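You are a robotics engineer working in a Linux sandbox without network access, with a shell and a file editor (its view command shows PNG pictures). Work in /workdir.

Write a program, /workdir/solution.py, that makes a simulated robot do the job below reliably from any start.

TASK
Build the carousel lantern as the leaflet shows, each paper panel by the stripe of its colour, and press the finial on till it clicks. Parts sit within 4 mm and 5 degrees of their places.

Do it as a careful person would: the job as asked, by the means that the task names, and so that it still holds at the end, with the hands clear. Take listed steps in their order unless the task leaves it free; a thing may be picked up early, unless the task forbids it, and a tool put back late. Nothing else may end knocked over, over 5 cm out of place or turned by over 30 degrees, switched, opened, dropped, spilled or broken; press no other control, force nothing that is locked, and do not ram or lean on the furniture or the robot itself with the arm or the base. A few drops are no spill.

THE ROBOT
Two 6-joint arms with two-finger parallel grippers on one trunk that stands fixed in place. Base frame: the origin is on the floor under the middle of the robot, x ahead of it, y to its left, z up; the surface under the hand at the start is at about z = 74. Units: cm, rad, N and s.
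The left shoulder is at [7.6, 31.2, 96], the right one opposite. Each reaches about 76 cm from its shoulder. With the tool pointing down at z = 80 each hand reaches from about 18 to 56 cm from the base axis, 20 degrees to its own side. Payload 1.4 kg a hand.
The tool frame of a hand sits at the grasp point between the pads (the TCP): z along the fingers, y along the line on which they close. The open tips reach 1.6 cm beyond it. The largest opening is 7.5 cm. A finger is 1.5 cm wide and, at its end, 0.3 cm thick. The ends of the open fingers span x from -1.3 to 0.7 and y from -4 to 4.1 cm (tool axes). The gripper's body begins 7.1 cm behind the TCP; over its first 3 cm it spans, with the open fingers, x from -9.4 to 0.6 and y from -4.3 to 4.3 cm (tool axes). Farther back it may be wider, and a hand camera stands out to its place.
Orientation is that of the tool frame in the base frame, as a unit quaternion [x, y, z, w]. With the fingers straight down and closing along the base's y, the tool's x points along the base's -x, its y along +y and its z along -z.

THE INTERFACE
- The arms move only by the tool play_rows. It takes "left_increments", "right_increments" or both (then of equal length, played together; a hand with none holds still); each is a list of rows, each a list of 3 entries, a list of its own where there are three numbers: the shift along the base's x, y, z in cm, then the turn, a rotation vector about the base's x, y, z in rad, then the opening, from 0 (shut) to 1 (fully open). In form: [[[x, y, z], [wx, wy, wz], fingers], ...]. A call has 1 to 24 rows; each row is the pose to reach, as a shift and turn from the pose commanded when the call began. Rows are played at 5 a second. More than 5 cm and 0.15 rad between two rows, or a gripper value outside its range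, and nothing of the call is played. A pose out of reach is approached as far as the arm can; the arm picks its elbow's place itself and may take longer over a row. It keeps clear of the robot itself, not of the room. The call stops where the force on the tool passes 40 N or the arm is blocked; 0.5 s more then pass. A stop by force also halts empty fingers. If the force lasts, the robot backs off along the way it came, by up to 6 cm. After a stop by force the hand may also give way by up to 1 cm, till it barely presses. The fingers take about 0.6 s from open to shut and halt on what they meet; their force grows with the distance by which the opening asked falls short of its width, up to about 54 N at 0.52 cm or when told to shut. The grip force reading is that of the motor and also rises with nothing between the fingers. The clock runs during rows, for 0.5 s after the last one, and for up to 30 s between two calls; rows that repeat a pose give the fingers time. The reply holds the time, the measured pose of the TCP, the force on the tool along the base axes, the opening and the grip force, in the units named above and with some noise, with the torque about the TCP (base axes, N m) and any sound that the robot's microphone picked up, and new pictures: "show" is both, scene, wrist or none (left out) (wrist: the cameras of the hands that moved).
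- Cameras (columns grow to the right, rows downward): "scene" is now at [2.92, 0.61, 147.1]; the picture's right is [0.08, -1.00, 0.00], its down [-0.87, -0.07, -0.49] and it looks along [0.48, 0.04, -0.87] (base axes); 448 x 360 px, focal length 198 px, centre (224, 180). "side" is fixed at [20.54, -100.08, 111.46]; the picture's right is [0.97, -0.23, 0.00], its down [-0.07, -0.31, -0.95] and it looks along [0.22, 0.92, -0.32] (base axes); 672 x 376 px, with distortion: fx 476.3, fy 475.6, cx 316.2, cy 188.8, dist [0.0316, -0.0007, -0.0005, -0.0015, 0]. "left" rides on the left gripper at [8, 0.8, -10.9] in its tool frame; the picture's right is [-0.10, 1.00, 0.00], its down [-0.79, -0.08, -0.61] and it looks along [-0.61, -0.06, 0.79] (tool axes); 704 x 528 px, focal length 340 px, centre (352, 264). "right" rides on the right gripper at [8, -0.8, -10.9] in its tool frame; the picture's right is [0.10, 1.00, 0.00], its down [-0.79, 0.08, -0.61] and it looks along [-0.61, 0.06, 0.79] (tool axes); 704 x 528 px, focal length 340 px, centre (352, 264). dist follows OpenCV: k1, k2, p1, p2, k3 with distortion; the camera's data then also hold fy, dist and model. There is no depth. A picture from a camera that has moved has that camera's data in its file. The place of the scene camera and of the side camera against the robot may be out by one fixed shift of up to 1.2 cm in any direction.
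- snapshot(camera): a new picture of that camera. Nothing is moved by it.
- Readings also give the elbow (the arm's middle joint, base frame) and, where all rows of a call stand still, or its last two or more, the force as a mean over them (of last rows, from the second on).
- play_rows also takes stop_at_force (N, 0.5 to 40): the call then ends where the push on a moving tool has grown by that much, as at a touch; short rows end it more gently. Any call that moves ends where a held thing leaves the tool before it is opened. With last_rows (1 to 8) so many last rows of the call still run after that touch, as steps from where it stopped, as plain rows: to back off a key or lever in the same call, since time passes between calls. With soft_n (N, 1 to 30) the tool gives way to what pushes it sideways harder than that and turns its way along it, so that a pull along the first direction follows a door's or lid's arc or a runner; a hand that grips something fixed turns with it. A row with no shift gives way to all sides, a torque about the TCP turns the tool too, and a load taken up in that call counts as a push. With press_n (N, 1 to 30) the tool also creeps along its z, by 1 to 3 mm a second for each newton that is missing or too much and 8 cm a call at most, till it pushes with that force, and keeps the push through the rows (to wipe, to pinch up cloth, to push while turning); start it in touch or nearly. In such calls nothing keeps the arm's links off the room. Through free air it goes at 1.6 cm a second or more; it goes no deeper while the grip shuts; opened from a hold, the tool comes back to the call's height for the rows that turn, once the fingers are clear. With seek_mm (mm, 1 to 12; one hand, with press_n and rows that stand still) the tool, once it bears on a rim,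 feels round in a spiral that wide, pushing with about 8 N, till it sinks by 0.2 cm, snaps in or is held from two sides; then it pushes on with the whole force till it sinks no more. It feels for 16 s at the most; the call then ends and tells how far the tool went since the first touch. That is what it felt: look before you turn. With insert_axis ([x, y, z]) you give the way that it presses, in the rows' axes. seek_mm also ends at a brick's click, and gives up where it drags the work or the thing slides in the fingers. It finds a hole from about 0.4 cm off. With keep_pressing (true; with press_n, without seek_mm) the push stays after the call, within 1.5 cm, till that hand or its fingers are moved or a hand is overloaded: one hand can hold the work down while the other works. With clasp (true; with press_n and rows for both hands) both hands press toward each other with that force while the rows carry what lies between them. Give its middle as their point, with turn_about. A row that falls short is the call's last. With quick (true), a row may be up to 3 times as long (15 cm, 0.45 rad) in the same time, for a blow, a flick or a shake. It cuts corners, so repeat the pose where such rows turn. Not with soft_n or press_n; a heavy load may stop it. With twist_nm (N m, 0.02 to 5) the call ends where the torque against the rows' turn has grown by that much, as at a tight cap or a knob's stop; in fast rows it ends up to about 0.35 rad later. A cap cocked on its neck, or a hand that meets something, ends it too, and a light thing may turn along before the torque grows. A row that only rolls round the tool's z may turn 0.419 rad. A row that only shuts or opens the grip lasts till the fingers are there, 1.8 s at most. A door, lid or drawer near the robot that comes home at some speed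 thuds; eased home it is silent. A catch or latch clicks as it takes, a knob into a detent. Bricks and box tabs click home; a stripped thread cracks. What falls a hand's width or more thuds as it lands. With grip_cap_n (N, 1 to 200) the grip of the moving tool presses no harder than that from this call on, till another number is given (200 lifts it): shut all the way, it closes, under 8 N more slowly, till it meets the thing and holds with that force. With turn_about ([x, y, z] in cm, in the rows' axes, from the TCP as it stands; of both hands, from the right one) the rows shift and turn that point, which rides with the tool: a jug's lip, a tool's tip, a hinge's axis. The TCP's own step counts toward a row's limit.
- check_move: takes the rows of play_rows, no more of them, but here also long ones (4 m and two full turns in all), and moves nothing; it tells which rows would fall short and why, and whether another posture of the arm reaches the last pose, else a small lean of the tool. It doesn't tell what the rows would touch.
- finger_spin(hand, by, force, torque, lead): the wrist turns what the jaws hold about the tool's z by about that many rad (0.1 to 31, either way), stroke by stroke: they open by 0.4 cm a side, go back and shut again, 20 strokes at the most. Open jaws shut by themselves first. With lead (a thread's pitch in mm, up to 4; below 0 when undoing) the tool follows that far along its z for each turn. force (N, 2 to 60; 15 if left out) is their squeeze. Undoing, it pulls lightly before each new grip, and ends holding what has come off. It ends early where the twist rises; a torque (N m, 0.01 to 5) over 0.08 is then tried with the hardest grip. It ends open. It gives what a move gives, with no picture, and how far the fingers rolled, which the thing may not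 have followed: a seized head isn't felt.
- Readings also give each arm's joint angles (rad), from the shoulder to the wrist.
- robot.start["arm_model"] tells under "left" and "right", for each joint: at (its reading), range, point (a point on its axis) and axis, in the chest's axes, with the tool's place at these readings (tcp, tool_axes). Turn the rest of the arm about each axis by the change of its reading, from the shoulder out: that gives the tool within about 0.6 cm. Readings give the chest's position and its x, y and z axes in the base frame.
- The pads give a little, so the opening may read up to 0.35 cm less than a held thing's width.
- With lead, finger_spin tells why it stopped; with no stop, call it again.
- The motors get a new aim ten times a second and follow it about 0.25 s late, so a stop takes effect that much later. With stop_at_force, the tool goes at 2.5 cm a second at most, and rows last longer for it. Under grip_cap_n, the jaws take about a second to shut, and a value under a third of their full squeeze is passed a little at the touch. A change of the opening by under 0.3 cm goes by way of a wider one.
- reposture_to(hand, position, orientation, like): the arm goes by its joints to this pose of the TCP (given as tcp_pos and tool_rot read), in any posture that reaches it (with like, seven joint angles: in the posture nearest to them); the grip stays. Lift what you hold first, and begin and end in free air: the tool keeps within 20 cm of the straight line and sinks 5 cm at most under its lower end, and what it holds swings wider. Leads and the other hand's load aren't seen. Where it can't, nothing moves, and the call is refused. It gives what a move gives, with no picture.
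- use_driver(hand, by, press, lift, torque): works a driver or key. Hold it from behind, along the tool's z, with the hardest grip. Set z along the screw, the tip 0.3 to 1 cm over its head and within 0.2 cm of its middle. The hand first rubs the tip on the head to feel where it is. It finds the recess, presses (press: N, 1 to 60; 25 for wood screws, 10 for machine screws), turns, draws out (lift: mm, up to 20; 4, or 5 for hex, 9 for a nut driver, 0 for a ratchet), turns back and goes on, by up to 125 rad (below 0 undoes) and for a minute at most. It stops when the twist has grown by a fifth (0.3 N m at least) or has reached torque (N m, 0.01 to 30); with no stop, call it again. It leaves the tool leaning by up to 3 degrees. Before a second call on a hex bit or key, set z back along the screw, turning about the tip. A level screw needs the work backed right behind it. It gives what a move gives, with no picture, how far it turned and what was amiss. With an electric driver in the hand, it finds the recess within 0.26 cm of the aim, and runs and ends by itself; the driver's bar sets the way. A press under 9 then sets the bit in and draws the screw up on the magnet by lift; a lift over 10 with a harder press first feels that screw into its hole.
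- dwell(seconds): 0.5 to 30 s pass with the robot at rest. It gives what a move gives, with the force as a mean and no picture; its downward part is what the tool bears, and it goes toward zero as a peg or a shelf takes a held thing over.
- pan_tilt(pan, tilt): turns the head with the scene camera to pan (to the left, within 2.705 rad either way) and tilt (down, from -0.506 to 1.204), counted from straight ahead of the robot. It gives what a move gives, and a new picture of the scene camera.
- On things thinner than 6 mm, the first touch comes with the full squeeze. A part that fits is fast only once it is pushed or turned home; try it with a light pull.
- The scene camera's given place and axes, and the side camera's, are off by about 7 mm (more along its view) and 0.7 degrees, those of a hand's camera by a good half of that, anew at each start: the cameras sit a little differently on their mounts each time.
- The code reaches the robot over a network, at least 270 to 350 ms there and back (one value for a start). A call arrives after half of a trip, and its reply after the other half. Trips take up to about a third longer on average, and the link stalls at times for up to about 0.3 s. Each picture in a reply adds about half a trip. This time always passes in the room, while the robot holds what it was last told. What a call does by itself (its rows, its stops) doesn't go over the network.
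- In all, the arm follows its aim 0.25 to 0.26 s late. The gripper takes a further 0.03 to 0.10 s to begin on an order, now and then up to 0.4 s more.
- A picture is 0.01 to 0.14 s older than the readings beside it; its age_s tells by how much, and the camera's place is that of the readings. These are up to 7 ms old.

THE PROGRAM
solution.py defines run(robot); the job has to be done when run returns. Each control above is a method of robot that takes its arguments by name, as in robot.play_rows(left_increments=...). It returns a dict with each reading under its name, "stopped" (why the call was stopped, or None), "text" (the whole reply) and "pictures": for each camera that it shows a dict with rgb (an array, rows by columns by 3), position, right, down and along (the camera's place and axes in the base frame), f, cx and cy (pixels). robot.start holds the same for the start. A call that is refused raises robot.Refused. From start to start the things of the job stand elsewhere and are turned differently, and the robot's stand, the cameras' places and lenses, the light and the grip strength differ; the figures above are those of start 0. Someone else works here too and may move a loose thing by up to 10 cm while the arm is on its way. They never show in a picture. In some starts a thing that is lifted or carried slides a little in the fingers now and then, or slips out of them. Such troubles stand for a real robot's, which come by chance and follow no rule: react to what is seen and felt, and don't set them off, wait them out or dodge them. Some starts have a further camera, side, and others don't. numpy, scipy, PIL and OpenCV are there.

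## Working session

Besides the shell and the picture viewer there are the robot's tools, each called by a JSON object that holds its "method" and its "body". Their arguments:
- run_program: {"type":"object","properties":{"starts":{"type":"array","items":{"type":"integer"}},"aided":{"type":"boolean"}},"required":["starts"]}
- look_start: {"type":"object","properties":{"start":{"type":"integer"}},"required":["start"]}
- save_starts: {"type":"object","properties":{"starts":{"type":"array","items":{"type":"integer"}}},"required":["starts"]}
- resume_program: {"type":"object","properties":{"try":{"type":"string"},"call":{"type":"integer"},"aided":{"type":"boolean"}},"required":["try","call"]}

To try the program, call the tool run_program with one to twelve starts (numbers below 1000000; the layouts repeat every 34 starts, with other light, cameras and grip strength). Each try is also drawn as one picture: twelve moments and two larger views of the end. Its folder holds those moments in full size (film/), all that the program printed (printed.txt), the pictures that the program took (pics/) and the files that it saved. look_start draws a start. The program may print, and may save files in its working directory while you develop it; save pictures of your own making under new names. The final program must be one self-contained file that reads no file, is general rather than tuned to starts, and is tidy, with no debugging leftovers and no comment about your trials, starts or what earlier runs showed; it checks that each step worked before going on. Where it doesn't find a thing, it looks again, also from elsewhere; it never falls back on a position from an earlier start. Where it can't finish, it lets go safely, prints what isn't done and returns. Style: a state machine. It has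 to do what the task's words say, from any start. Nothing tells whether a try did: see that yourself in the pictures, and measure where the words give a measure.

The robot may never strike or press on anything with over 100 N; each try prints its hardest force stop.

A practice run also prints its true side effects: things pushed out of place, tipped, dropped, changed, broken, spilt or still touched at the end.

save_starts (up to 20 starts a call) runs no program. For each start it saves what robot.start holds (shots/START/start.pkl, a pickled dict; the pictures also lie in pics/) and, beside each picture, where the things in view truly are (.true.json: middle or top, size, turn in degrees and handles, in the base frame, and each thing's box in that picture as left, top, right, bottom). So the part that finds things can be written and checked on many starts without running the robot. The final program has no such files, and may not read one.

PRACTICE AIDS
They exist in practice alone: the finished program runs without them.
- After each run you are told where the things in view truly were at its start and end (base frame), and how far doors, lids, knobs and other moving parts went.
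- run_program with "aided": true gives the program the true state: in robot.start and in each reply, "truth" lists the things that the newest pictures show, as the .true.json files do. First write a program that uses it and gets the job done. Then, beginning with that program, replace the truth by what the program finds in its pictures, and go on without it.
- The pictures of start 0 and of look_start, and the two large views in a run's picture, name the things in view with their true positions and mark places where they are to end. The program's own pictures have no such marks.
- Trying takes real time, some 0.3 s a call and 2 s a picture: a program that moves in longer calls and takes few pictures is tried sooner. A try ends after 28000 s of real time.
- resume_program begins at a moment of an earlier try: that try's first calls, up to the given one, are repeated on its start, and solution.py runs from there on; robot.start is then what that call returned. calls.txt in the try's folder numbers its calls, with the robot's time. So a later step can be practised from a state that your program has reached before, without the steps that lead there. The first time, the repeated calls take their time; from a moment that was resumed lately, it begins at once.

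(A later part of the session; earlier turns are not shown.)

```bash
cd /workdir; ls; wc -l src/*.py; cat mk.sh; cat src/geom.py src/kin.py
```

```text
__pycache__
an10.py
an5.pkl
an5.py
an6.py
an7.py
an8.py
an9.py
arm1.pkl
ba.py
cams9.pkl
cams9b.pkl
chk.py
dev.py
dry.py
fitarm.py
fitarm2.py
fitarm3.py
fitbase.py
gridv.py
kin0.py
log.txt
mk.sh
mos.py
off.py
ortho.py
pics
plot.py
reach1.py
runs
shots
solution.py
src
start0
t1.py
t10.py
t2.py
t3.py
t4.py
t5.py
t6.py
t7.py
t8.py
t9.py
tri0.py
tt.py
v
  303 src/arm.py
   78 src/debug.py
   17 src/ex1.py
   31 src/ex2.py
   22 src/ex3.py
   15 src/ex4.py
   18 src/ex5.py
   67 src/ex6.py
   49 src/explore_lib.py
  122 src/geom.py
   94 src/kin.py
  178 src/parts.py
  169 src/plan.py
  319 src/shapes.py
   18 src/truth.py
  245 src/vision.py
  140 src/world.py
 1885 total
#!/bin/sh
cd /workdir; cat src/geom.py src/kin.py src/shapes.py src/world.py src/vision.py src/arm.py src/plan.py $(for m in "$@"; do echo src/$m.py; done) > solution.py; python -m py_compile solution.py
import itertools
import math

import cv2
import numpy as np
from scipy.spatial import cKDTree
from scipy.spatial.distance import cdist
from scipy.spatial.transform import Rotation

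UP = np.array([0.0, 0.0, 1.0])
TABLE_Z = 74.0
QUARTER = math.pi / 2
DEGREE = math.pi / 180
RANDOM = np.random.default_rng(1)


# ---------------------------------------------------------------- poses

def rot(vector):
    return cv2.Rodrigues(np.asarray(vector, float))[0]


def rotvec(R):
    axis = 0.5 * np.array([R[2, 1] - R[1, 2], R[0, 2] - R[2, 0], R[1, 0] - R[0, 1]])
    sine, cosine = math.sqrt(axis @ axis), 0.5 * (R[0, 0] + R[1, 1] + R[2, 2] - 1.0)
    if cosine < -0.9:
        return Rotation.from_matrix(R).as_rotvec()
    return axis * (math.atan2(sine, cosine) / sine if sine > 1e-9 else 1.0)


def rot_x(turn):
    return rot([turn, 0.0, 0.0])


def rot_y(turn):
    return rot([0.0, turn, 0.0])


def rot_z(turn):
    return rot([0.0, 0.0, turn])


def pose(position=(0, 0, 0), turn=None):
    out = np.eye(4)
    out[:3, 3] = position
    if turn is not None:
        out[:3, :3] = turn
    return out


def inv(T):
    return pose(-T[:3, :3].T @ T[:3, 3], T[:3, :3].T)


def apply(T, points):
    return np.asarray(points, float) @ T[:3, :3].T + T[:3, 3]


def shifted(T, shift):
    return pose(T[:3, 3] + np.asarray(shift, float), T[:3, :3])


def hat(v):
    return np.array([[0.0, -v[2], v[1]], [v[2], 0.0, -v[0]], [-v[1], v[0], 0.0]])


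def sweep(turn):
    W = hat(turn)
    return np.eye(3) + W / 2 + W @ W / 6


def screw(twist):
    """The pose that a small twist (shift, turn) leads to."""
    return pose(sweep(twist[3:]) @ twist[:3], rot(twist[3:]))


def unscrew(T):
    turn = rotvec(T[:3, :3])
    return np.concatenate([np.linalg.solve(sweep(turn), T[:3, 3]), turn])


def adjoint(T):
    out = np.zeros((6, 6))
    out[:3, :3] = out[3:, 3:] = T[:3, :3]
    out[:3, 3:] = hat(T[:3, 3]) @ T[:3, :3]
    return out


def between(A, B, share):
    """The pose so far along the straight way from A to B."""
    return pose(A[:3, 3] + share * (B[:3, 3] - A[:3, 3]),
                rot(share * rotvec(B[:3, :3] @ A[:3, :3].T)) @ A[:3, :3])


def distance(A, B):
    return float(np.linalg.norm(A[:3, 3] - B[:3, 3]))


def angle(A, B):
    return float(np.linalg.norm(rotvec(B[:3, :3] @ A[:3, :3].T)))


def unit(v):
    v = np.asarray(v, float)
    return v / max(np.linalg.norm(v), 1e-12)


def wrap(turn, period=2 * math.pi):
    return (turn + period / 2) % period - period / 2


def yaw_of(T):
    return math.atan2(T[1, 0] - T[0, 1], T[0, 0] + T[1, 1])


def tilt_of(T):
    return math.acos(min(1.0, max(-1.0, T[2, 2])))


def down(yaw=0.0, pitch=0.0, roll=0.0):
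    """Tool axes with the fingers down; pitch leans them away from the camera's side."""
    return rot_z(yaw) @ rot_y(-pitch) @ rot_x(roll) @ np.diag([-1.0, 1.0, -1.0])


# ---------------------------------------------------------------- arm kinematics
# Joints, alike for both arms: heading, shoulder, elbow, wrist pitch, wrist swing, roll.

HANDS = ("left", "right")
SIDE = {"left": 1.0, "right": -1.0}
UPPER_ARM, FOREARM, FOREARM_BEND = 26.4, math.hypot(24.5, 6.0), math.atan2(6.0, 24.5)
WRIST_LINK = 7.395
TCP_FROM_WRIST = np.array([4.4, 0.0, 16.63])
JOINT_LOW = np.array([-2.5, -1.535, 0.24, -1.535, -1.535, -2.059])
JOINT_HIGH = np.array([2.5, 2.059, 3.054, 1.535, 1.535, 2.059])
FLIP = np.diag([-1.0, 1.0, -1.0])


def other(hand):
    return "left" if hand == "right" else "right"


def shoulder(hand):
    return np.array([6.0, 30.0 * SIDE[hand], 96.0])


def joints_from_reading(hand, angles):
    s = SIDE[hand]
    return np.array([-s * angles[0], angles[1], angles[3], angles[4],
                     s * (angles[5] - math.pi / 2), s * angles[6]])


def chain(hand, q):
    """The tool's pose, and a point on and the direction of each joint's axis."""
    ch, sh = math.cos(q[0]), math.sin(q[0])
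    ahead, across = np.array([ch, sh, 0.0]), np.array([-sh, ch, 0.0])
    p0 = shoulder(hand)
    p1 = p0 + 2.0 * ahead
    p2 = p1 + UPPER_ARM * (math.sin(q[1]) * ahead + math.cos(q[1]) * UP)
    a = q[1] + q[2] - FOREARM_BEND
    p3 = p2 + FOREARM * (math.sin(a) * ahead + math.cos(a) * UP)
    a = q[1] + q[2] + q[3] - math.pi
    swing_axis = math.cos(a) * ahead - math.sin(a) * UP
    link = math.sin(a) * ahead + math.cos(a) * UP
    p4 = p3 - WRIST_LINK * link
    c, s = math.cos(q[4]), math.sin(q[4])
    side, back = c * across + s * link, c * link - s * across
    c, s = math.cos(q[5]), math.sin(q[5])
    R = np.array([-c * swing_axis - s * side, c * side - s * swing_axis, -back]).T
    return (pose(p4 + R @ TCP_FROM_WRIST, R), np.array([p0, p1, p2, p3, p4, p4]),
            np.array([UP, across, across, across, swing_axis, back]))


def forward(hand, q):
    return chain(hand, q)[0]


def jacobian(hand, q):
    T, points, axes = chain(hand, q)
    return np.vstack([np.cross(axes, T[:3, 3] - points).T, axes.T])


def inverse(hand, T):
    """The elbow-up joints for a tool pose, or None beyond the arm's length."""
    R = T[:3, :3]
    w = T[:3, 3] - R @ TCP_FROM_WRIST - shoulder(hand)
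    heading = math.atan2(w[1], w[0])
    ch, sh = math.cos(heading), math.sin(heading)
    M = np.array([[ch, sh, 0.0], [-sh, ch, 0.0], [0.0, 0.0, 1.0]]) @ R @ FLIP
    pitch = math.atan2(M[0, 2], M[2, 2])
    swing = -math.asin(min(1.0, max(-1.0, M[1, 2])))
    roll = math.atan2(M[1, 0], M[1, 1])
    r = math.hypot(w[0], w[1]) - 2.0 + WRIST_LINK * math.sin(pitch)
    z = w[2] + WRIST_LINK * math.cos(pitch)
    c = (r * r + z * z - UPPER_ARM ** 2 - FOREARM ** 2) / (2 * UPPER_ARM * FOREARM)
    if abs(c) >= 1.0:
        return None
    bend = math.acos(c)
    lift = math.atan2(r, z) - math.atan2(FOREARM * math.sin(bend), UPPER_ARM + FOREARM * c)
    elbow = bend + FOREARM_BEND
    return np.array([heading, lift, elbow, wrap(pitch + math.pi - lift - elbow), swing, roll])


def joint_margin(q):
    """How far (rad) the nearest joint is from its end; negative when out of reach."""
    if q is None:
        return -1.0
    room = np.minimum(q - JOINT_LOW, JOINT_HIGH - q)
    room[2] = min(0.5 * (q[2] - JOINT_LOW[2] - 0.15), JOINT_HIGH[2] - q[2])
    return float(room.min())


def camera_mount(hand):
    """The nominal pose of a hand's camera in its tool frame."""
    s = SIDE[hand]
    R = np.array([[-0.0975 * s, 0.9952, 0.0], [-0.7871, -0.077 * s, -0.612], [-0.6091, -0.0597 * s, 0.7908]]).T
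    return pose([8.0, 0.78 * s, -10.9], Rotation.from_matrix(R).as_matrix())
```

```bash
cd /workdir; cat src/shapes.py src/world.py
```

```text
# ---------------------------------------------------------------- what the things look like

# Hue and its half width (degrees), then the ranges of saturation and of brightness.
TONES = {
    "any": (0, 360, 0.0, 1.0, 0.0, 1.0),
    "lacquer": (3, 16, 0.33, 1.0, 0.10, 0.70),
    "red": (358, 13, 0.45, 1.0, 0.52, 1.0),
    "green": (132, 28, 0.33, 1.0, 0.20, 1.0),
    "blue": (222, 18, 0.42, 1.0, 0.25, 1.0),
    "yellow": (49, 9, 0.58, 1.0, 0.55, 1.0),
    "gold": (45, 11, 0.62, 1.0, 0.18, 1.0),
    "bamboo": (41, 14, 0.16, 0.72, 0.25, 1.0),
    "white": (0, 360, 0.0, 0.14, 0.88, 1.0),
    "paper": (0, 360, 0.0, 0.16, 0.58, 1.0),
    "slate": (165, 50, 0.05, 0.33, 0.15, 0.62),
}
TONE_NAMES = list(TONES)
TONE_TABLE = np.array(list(TONES.values()), np.float32)
EDGE_STEP, FINE_STEP = 0.22, 0.14


class Shape:
    """Solids that block and hide, edges to measure, and coloured spots to search by."""

    def __init__(self):
        self.turn = np.eye(3)
        self.solids, self.lines, self.rounds, self.spots = [], [], [], []

    def quarters(self):
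        """What is added in the loop over this is repeated on all four sides."""
        for k in range(4):
            self.turn = rot_z(k * QUARTER).round()
            yield k
        self.turn = np.eye(3)

    def box(self, low, high, is_round=False):
        low, high = np.array(low, float), np.array(high, float)
        self.solids.append([*self.turn @ (low + high) / 2, *abs(self.turn @ (high - low)) / 2, is_round])

    def drum(self, radius, bottom, top, at=(0, 0)):
        self.box((at[0] - radius, at[1] - radius, bottom), (at[0] + radius, at[1] + radius, top), True)

    def edge(self, points, tangents, inward, tone):
        columns = [np.broadcast_to(v, points.shape) @ self.turn.T for v in (points, tangents, inward)]
        marks = np.tile([TONE_NAMES.index(tone), len(self.lines)], (len(points), 1))
        self.lines.append(np.hstack(columns + [marks]))

    def line(self, a, b, inward, tone):
        a, b = np.array(a, float), np.array(b, float)
        count = max(1, min(40, int((np.linalg.norm(b - a) - 0.2) / EDGE_STEP)))
        shares = (np.arange(count)[:, None] + 1.0) / (count + 1.0)
        self.edge(a + shares * (b - a), (b - a) / (count + 1.0), np.array(inward, float), tone)

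    def ring(self, radius, z, tone, at=(0, 0), inward=1.0, rise=0.0):
        count = max(10, min(72, int(2 * math.pi * radius / EDGE_STEP)))
        turns = np.arange(count) * 2 * math.pi / count
        out = np.stack([np.cos(turns), np.sin(turns), 0 * turns], 1)
        self.edge(radius * out + [*at, z], np.cross(UP, out) * 2 * math.pi * radius / count,
                  rise * UP - inward * out, tone)

    def outline(self, corners, tone, inward=1.0):
        corners = np.array(corners, float)
        for a, b in zip(corners, np.roll(corners, -1, 0)):
            self.line(a, b, inward * unit(corners.mean(0) - (a + b) / 2), tone)

    def square(self, x0, x1, y0, y1, z, tone, inward=1.0):
        self.outline([(x0, y0, z), (x1, y0, z), (x1, y1, z), (x0, y1, z)], tone, inward)

    def block(self, low, high, tone):
        self.box(low, high)
        ends = np.array([low, high], float)
        for axis in range(3):
            for i, j in itertools.product((0, 1), repeat=2):
                a = ends[np.roll([0, i, j], axis), [0, 1, 2]]
                b = ends[np.roll([1, i, j], axis), [0, 1, 2]]
                self.line(a, b, np.sign(ends.mean(0) - (a + b) / 2), tone)

    def turned(self, profile, tone, at=(0, 0)):
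        """A round piece, by the (radius, z) corners of its profile from below."""
        self.rounds.append((np.array(profile, float), TONE_NAMES.index(tone), np.array([*at, 0.0])))
        for (r0, z0), (r1, z1) in zip(profile, profile[1:]):
            if z1 > z0:
                self.drum(min(r0, r1), z0, z1, at)

    def patch(self, xs, ys, zs, tone, weight=1.0):
        points = np.array(list(itertools.product(xs, ys, zs)), float) @ self.turn.T
        self.spots += [[*p, TONE_NAMES.index(tone), weight] for p in points]

    def halo(self, radius, z, tone, weight=1.0, count=10):
        for turn in np.arange(count) * 2 * math.pi / count:
            self.patch([radius * math.cos(turn)], [radius * math.sin(turn)], [z], tone, weight)

    def done(self):
        self.solids = np.array(self.solids, float)
        self.spots = np.array(self.spots, float).reshape(-1, 5)
        self.lines = np.vstack(self.lines) if self.lines else np.zeros((0, 11))
        return self

    def edges(self, eye):
        """Rows of point, tangent, inward, tone and edge number, with the round pieces' outlines."""
        rows = [self.lines]
        number = self.lines[-1, 10] if len(self.lines) else 0
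        for profile, tone, at in self.rounds:
            for side in (-1, 1):
                number += 1
                for part in silhouette(profile, eye - at, side):
                    rows.append(np.hstack([part[:, :3] + at, part[:, 3:], np.tile([tone, number], (len(part), 1))]))
        return np.vstack(rows)


def silhouette(profile, eye, side):
    """The lines and arcs where one side of a round piece turns away from the eye: point, tangent, inward."""
    bearing, apart = math.atan2(eye[1], eye[0]), max(math.hypot(eye[0], eye[1]), 1e-6)
    rise = np.diff(profile, axis=0)
    cosines = (profile[:-1, 0] + rise[:, 0] * (eye[2] - profile[:-1, 1]) / np.maximum(rise[:, 1], 1e-9)) / apart
    limits = np.arccos(np.clip(cosines, -1.0, 1.0))
    normals = rise[:, ::-1] * [1.0, -1.0] / np.linalg.norm(rise, axis=1)[:, None]
    for k, (radius, z) in enumerate(profile[:-1]):
        if abs(cosines[k]) < 0.95:
            out = rot_z(bearing + side * limits[k])[:, 0]
            count = max(1, int(np.linalg.norm(rise[k]) / FINE_STEP))
            step = (rise[k, 0] * out + rise[k, 1] * UP) / count
            points = radius * out + z * UP + (np.arange(count)[:, None] + 0.5) * step
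            yield np.hstack([points, np.tile([*step, *-out], (count, 1))])
        count = int(abs(limits[k] - limits[k - 1]) * radius / FINE_STEP + 0.5)
        if k > 0 and count and normals[k] @ rise[k - 1] > 0:
            step = (limits[k] - limits[k - 1]) / count
            turns = bearing + side * (limits[k - 1] + (np.arange(count) + 0.5) * step)
            out = np.stack([np.cos(turns), np.sin(turns), 0 * turns], 1)
            normal = normals[k] + normals[k - 1]
            yield np.hstack([radius * out + z * UP, np.cross(UP, out) * radius * step,
                             -normal[0] * out - normal[1] * UP])


STRIPES = ("green", "blue", "red", "yellow")      # round the base, from its +x side to the left
RACK_ORDER = ("green", "red", "blue", "yellow")
RACK_SLOTS = (-8.7, -2.9, 2.9, 8.7)
BASE_TOP = 76.8
BOARD_TOP = 74.8
SOCKET = 7.0
WELL = 3.6
WELL_DEPTH = 0.5
POST_HEIGHT = 13.0
TENON = 2.0
SPINDLE_HEIGHT = 9.1
PANEL_HALF, PANEL_HEIGHT = 6.55, 12.8
FRAME_THICKNESS = 0.8
BAR_Y, PANEL_Y = -4.0, 8.5
SPINDLE_AT, PEG_AT, PEG_HEIGHT = (8.7, -11.5), (4.5, 10.5), 5.8


def base_shape():
    s = Shape()
    s.box((-9.6, -9.6, -2.8), (9.6, 9.6, 0))
    s.box((-10, -10, -2.8), (10, 10, -2.3))
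    for k in s.quarters():
        s.line((9.59, -9.59, 0), (9.59, 9.59, 0), (-1, 0, 0), "lacquer")
        s.square(SOCKET - 0.63, SOCKET + 0.63, SOCKET - 0.63, SOCKET + 0.63, 0, "lacquer", -1)
        s.square(7.7, 9.1, -4.5, 4.5, 0.05, STRIPES[k])
        s.patch([8.4], np.linspace(-3.9, 3.9, 7), [0], STRIPES[k], 1.5)
        s.patch([8.6], [-8.6, -6, 6], [0], "lacquer", 0.7)
        s.patch([6.3], [-4, 0, 4], [0], "lacquer", 0.7)
        s.patch([11.3], [-8, -4, 0, 4, 8], [-2.8], "lacquer", -0.5)
    for y in (-WELL, WELL):
        s.ring(1.9, 0, "lacquer", (0, y), -1)
    s.ring(0.43, 0, "lacquer", (0, 0), -1)
    return s.done()


def board_shape():
    s = Shape()
    s.block((-12.5, -16.5, -0.8), (12.5, 16.5, 0), "bamboo")
    for y in (-16.5, 16.0):
        s.block((-12.5, y, 0), (12.5, y + 0.5, 0.32), "bamboo")
    return s


def rack_shape():
    s = board_shape()
    s.block((-10.7, BAR_Y - 1.6, 0), (10.7, BAR_Y + 1.6, TENON), "bamboo")
    s.block((SPINDLE_AT[0] - 1.2, SPINDLE_AT[1] - 1.2, 0), (SPINDLE_AT[0] + 1.2, SPINDLE_AT[1] + 1.2, TENON), "bamboo")
    s.patch(np.linspace(-11, 11, 6), [-15, -11, -8], [0], "bamboo", 0.5)
    s.patch([-11.5], [-3, 2, 7, 12, 15], [0], "bamboo", 0.5)
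    s.patch([-14], np.linspace(-15, 15, 7), [-0.8], "bamboo", -0.5)
    s.patch(np.linspace(-11, 11, 6), [-18], [-0.8], "bamboo", -0.5)
    for x, y, side in itertools.product(RACK_SLOTS, (PANEL_Y - 4.5, PANEL_Y + 4.5), (-0.56, 0.56)):
        s.block((x + side - 0.25, y - 0.8, 0), (x + side + 0.25, y + 0.8, 2.5), "bamboo")
    return s.done()


def tray_shape():
    s = board_shape()
    for y in (-11.5, -1.5):
        s.block((-9, y - 0.5, 0), (9, y + 0.5, 0.9), "bamboo")
    s.turned([(0.3, 0), (0.3, PEG_HEIGHT), (0, PEG_HEIGHT)], "bamboo", PEG_AT)
    s.patch(np.linspace(-11, 11, 6), np.linspace(-15, 15, 7), [0], "bamboo", 0.5)
    s.patch([-14, 14], np.linspace(-15, 15, 7), [-0.8], "bamboo", -0.7)
    s.patch(np.linspace(-11, 11, 6), [-18, 18], [-0.8], "bamboo", -0.7)
    return s.done()


def post_shape():
    """Grooved on its +x and -y faces; the origin is on the shoulder above the tenon."""
    s = Shape()
    s.block((-0.9, -0.9, 0), (0.9, 0.9, POST_HEIGHT), "bamboo")
    for side in (-1, 1):
        s.line((0.9, 0.25 * side, 0), (0.9, 0.25 * side, POST_HEIGHT), (0, side, 0), "bamboo")
        s.line((0.25 * side, -0.9, 0), (0.25 * side, -0.9, POST_HEIGHT), (side, 0, 0), "bamboo")
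    s.block((-0.6, -0.6, -TENON), (0.6, 0.6, 0), "bamboo")
    s.turned([(0.35, POST_HEIGHT), (0.35, POST_HEIGHT + 0.85), (0.13, POST_HEIGHT + 1.3)], "bamboo")
    s.patch([0], [0], np.linspace(1, 12, 8), "bamboo")
    return s.done()


def panel_shape(colour):
    """It faces along x; the origin is in the middle of its lower edge."""
    s = Shape()
    s.block((-0.17, -PANEL_HALF, 0), (0.17, PANEL_HALF, PANEL_HEIGHT), "bamboo")
    for x in (-0.17, 0.17):
        s.outline([(x, -5.76, 0.82), (x, 5.76, 0.82), (x, 5.76, 12.0), (x, -5.76, 12.0)], colour)
    s.patch([0], [-5.1, -3.9, 3.9, 5.1], [1.4, 2.6, 10.2, 11.4], colour)
    return s.done()


def spindle_shape():
    s = Shape()
    s.turned([(0, -TENON), (0.4, -TENON), (0.4, 0), (0.8, 0), (0.8, 2.95), (0.3, 3.55), (0.3, 8.87),
              (0.17, SPINDLE_HEIGHT), (0, SPINDLE_HEIGHT)], "bamboo")
    s.patch([0], [0], np.linspace(0.5, 8.5, 8), "bamboo")
    return s.done()


def light_shape():
    s = Shape()
    s.turned([(0, 0), (1.8, 0), (1.8, 1.57)], "any")
    s.ring(1.8, 1.57, "white")
    s.halo(0.5, 1.57, "white", count=4)
    s.halo(1.2, 1.57, "white", count=8)
    s.halo(3.2, 1.0, "white", -1.0, 12)
    return s.done()


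def carousel_shape():
    """The origin is where it bears on the spindle, level with the ring's upper rim."""
    s = Shape()
    s.drum(4.45, -0.5, -0.2)
    s.ring(4.7, 0, "red", rise=-1.0)
    s.ring(4.5, 0, "red", inward=-1.0)
    s.turned([(0, -0.6), (4.7, -0.6), (4.7, 0)], "red")
    s.solids.pop()
    s.turned([(0.7, 0), (0.7, 1.95), (0.47, 2.2), (0, 2.2)], "bamboo")
    s.halo(4.6, -0.1, "red", 1.0, 16)
    s.halo(3.0, -0.2, "gold", 0.7, 16)
    s.halo(6.2, -0.2, "red", -0.4, 12)
    return s.done()


def frame_shape():
    """The origin is in the middle of its underside."""
    s, top = Shape(), FRAME_THICKNESS
    for _ in s.quarters():
        s.box((5.9, -8.4, 0), (8.4, 8.4, top))
        s.box((0, -0.9, 0), (5.9, 0.9, top))
        for z, rise in ((0, 1), (top, -1)):
            s.line((8.4, -8.4, z), (8.4, 8.4, z), (-1, 0, rise), "lacquer")
            s.square(0.9, 5.9, 0.9, 5.9, z, "lacquer", -1)
            s.ring(0.43, z, "lacquer", (SOCKET, SOCKET), -1)
        s.patch([7.2], [-7.8, -5, -2.5, 0, 2.5, 5], [top], "lacquer")
        s.patch([2.2, 4.2], [0], [top], "lacquer")
        s.patch([2.6, 4.2], [2.6, 4.2], [top], "lacquer", -0.7)
        s.patch([10], [-7, -2.5, 2.5, 7], [0.4], "lacquer", -0.7)
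    s.turned([(0.39, top), (0.39, top + 0.85), (0.29, top + 1.0), (0, top + 1.0)], "bamboo")
    return s.done()


def finial_shape():
    s = Shape()
    s.turned([(0, 0), (1.0, 0), (1.0, 1.1), (1.36, 1.6), (1.4, 2.05), (1.34, 2.45), (0.19, 4.0), (0, 4.0)], "gold")
    s.halo(0.7, 2.2, "gold", count=6)
    s.patch([0], [0], [0.6, 1.4, 3.2], "gold")
    s.halo(3.0, 1.6, "gold", -0.7, 12)
    return s.done()


def table_shape():
    """The table, by the middle of its top, with the wall and the shelf at its left end."""
    s = Shape()
    s.box((-40, -60, -10), (40, 60, 0))
    s.box((-33, 60.5, -10), (60, 70, 80))
    s.box((2, 46, 21), (60, 61, 70))
    for side in (-1, 1):
        s.line((40 * side, -54, 0), (40 * side, 54, 0), (-side, 0, 0), "slate")
        s.line((-34, 60 * side, 0), (34, 60 * side, 0), (0, -side, 0), "slate")
        for inset, weight in ((2.0, 1.0), (-2.0, -1.0)):
            s.patch([side * (40 - inset)], np.linspace(-54, 54, 15), [0], "slate", weight)
            s.patch(np.linspace(-34, 34, 15), [side * (60 - inset)], [0], "slate", weight)
    return s.done()


def leaflet_shape():
    """The sheet on its stand, by the middle of its lower edge; its z runs up the sheet."""
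    s = Shape()
    s.box((0, -21, 0), (1, 21, 31))
    s.outline([(0, -21, 0), (0, 21, 0), (0, 21, 31), (0, -21, 31)], "paper")
    for inset, weight in ((1.0, 1.0), (-1.5, -1.0)):
        s.patch([0], np.linspace(-19, 19, 12), [inset, 31 - inset], "paper", weight)
        s.patch([0], [inset - 21, 21 - inset], np.linspace(2, 29, 9), "paper", weight)
    return s.done()


def trunk_shape():
    s = Shape()
    s.box((-9, -46, 80), (16, 46, 86.6))
    s.box((-3, -3, 86), (3, 3, 150))
    for y in (-30, 30):
        s.drum(4.5, 86, 100, (6, y))
    return s.done()


# ---------------------------------------------------------------- the estimate of where everything is

STATE_SIZE = 210


class Body:
    """A thing with an uncertain pose, which rides with its parent."""

    def __init__(self, world, name, shape=None):
        self.name, self.shape = name, shape
        self.parent, self.local = None, None
        self.slots = world.reserve(self, 6)

    def pose(self):
        return self.local if self.parent is None else self.parent.pose() @ self.local

    def jacobian(self):
        J = np.zeros((6, STATE_SIZE)) if self.parent is None else self.parent.jacobian()
        J[:, self.slots] += adjoint(self.pose())
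        return J

    def correct(self, step):
        if self.local is not None:
            self.local = self.local @ screw(step[self.slots])

    def rides_on(self, node):
        return self is node or self.parent is node or (isinstance(self.parent, Body) and self.parent.rides_on(node))


class World:
    """One Kalman filter over the errors of both arms, their cameras and all things."""

    def __init__(self):
        self.covariance = np.zeros((STATE_SIZE, STATE_SIZE))
        self.nodes, self.arms, self.used = [], [], 0

    def reserve(self, node, size):
        self.nodes.append(node)
        self.used += size
        return slice(self.used - size, self.used)

    def things(self):
        return [n for n in self.nodes if isinstance(n, Body) and n.shape is not None and n.local is not None]

    def forget(self, slots):
        self.covariance[slots, :] = 0.0
        self.covariance[:, slots] = 0.0

    def put(self, body, local, sigma, parent=None, about=None):
        body.parent, body.local = parent, local
        self.forget(body.slots)
        self.loosen(body, sigma, about)

    def loosen(self, body, sigma, about=None):
        """Adds doubt about a pose: shifts and turns along the axes of `about`, or the body's own."""
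        A = np.eye(6) if about is None else adjoint(inv(body.pose()) @ about)
        self.covariance[body.slots, body.slots] += (A * np.square(sigma)) @ A.T

    def attach(self, body, parent):
        """From now on the body rides with this parent; where it is stays as known."""
        F = np.eye(STATE_SIZE)
        F[body.slots] = self.sensitivity(parent, body)
        body.local = body.pose() if parent is None else inv(parent.pose()) @ body.pose()
        body.parent = parent
        self.covariance = F @ self.covariance @ F.T

    @staticmethod
    def sensitivity(seen_from, body):
        J = body.jacobian() if seen_from is None else body.jacobian() - seen_from.jacobian()
        return adjoint(inv(body.pose())) @ J

    def doubt(self, seen_from, body):
        """The covariance of a body's pose against another node, in the body's axes."""
        H = self.sensitivity(seen_from, body)
        return H @ self.covariance @ H.T + np.diag([1e-6] * 3 + [1e-9] * 3)

    def measure(self, seen_from, body, seen, information, pull):
        """Takes in that the body was seen near the pose `seen`, with this information about it."""
        total = np.zeros(STATE_SIZE)
        for _ in range(3):
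            H = self.sensitivity(seen_from, body)
            here = body.pose() if seen_from is None else inv(seen_from.pose()) @ body.pose()
            PH = self.covariance @ H.T
            gain = PH @ np.linalg.inv(np.eye(6) + information @ H @ PH)
            step = gain @ (pull + information @ (unscrew(inv(here) @ seen) + H @ total)) - total
            for node in self.nodes:
                node.correct(step)
            total += step
        self.covariance -= gain @ information @ PH.T
        self.covariance = (self.covariance + self.covariance.T) / 2


class Solids:
    """The boxes and drums of some bodies, ready for tests of distance and of sight."""

    def __init__(self, placed):
        rows = [np.zeros((0, 16))]
        for shape, T in placed:
            back = inv(T)
            turn = np.tile(back[:3, :3].ravel(), (len(shape.solids), 1))
            rows.append(np.hstack([turn, back[:3, 3] - shape.solids[:, :3], shape.solids[:, 3:]]))
        rows = np.vstack(rows)
        self.turn, self.offset = rows[:, :9].reshape(-1, 3, 3), rows[:, 9:12, None]
        self.half, self.is_round = rows[:, 12:15, None], rows[:, 15] > 0

    def gap(self, balls):
        """The least room between these solids and some balls (x, y, z, radius)."""
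        if len(self.half) == 0 or len(balls) == 0:
            return 99.0
        p = np.abs(self.turn @ balls[:, :3].T + self.offset)
        p[self.is_round, 0] = np.hypot(p[self.is_round, 0], p[self.is_round, 1])
        p[self.is_round, 1] = 0.0
        p -= self.half
        outside = np.sqrt(np.square(np.maximum(p, 0.0)).sum(1))
        return float((outside + np.minimum(p.max(1), 0.0) - balls[:, 3]).min())

    def hide(self, points, eye, grow):
        p = self.turn @ points.T + self.offset
        d = self.turn @ (eye - points).T + 1e-9
        half = np.maximum(self.half + grow, 1e-3)
        near, far = (-half * np.sign(d) - p) / d, (half * np.sign(d) - p) / d
        p, d = p[self.is_round, :2], d[self.is_round, :2]
        a, b = (d * d).sum(1), (p * d).sum(1)
        root = b * b - a * ((p * p).sum(1) - half[self.is_round, 0] ** 2)
        root = np.sign(root) * np.sqrt(np.abs(root))
        near[self.is_round, 0], far[self.is_round, 0] = (-b - root) / a, (root - b) / a
        near, far = near.max(1), far.min(1)
        return ((near < far) & (far > 0.0) & (near < 1.0)).any(0)


def balls_hide(balls, points, eye, grow):
    rays = points - eye
    length = np.linalg.norm(rays, axis=1)
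    centres = balls[:, :3] - eye
    along = np.clip(centres @ (rays / length[:, None]).T, 0.0, None)
    reach = np.minimum(along, length)
    apart = np.square(centres).sum(1)[:, None] - 2 * along * reach + reach * reach
    return (apart < np.square(balls[:, 3:] + grow)).any(0)
```

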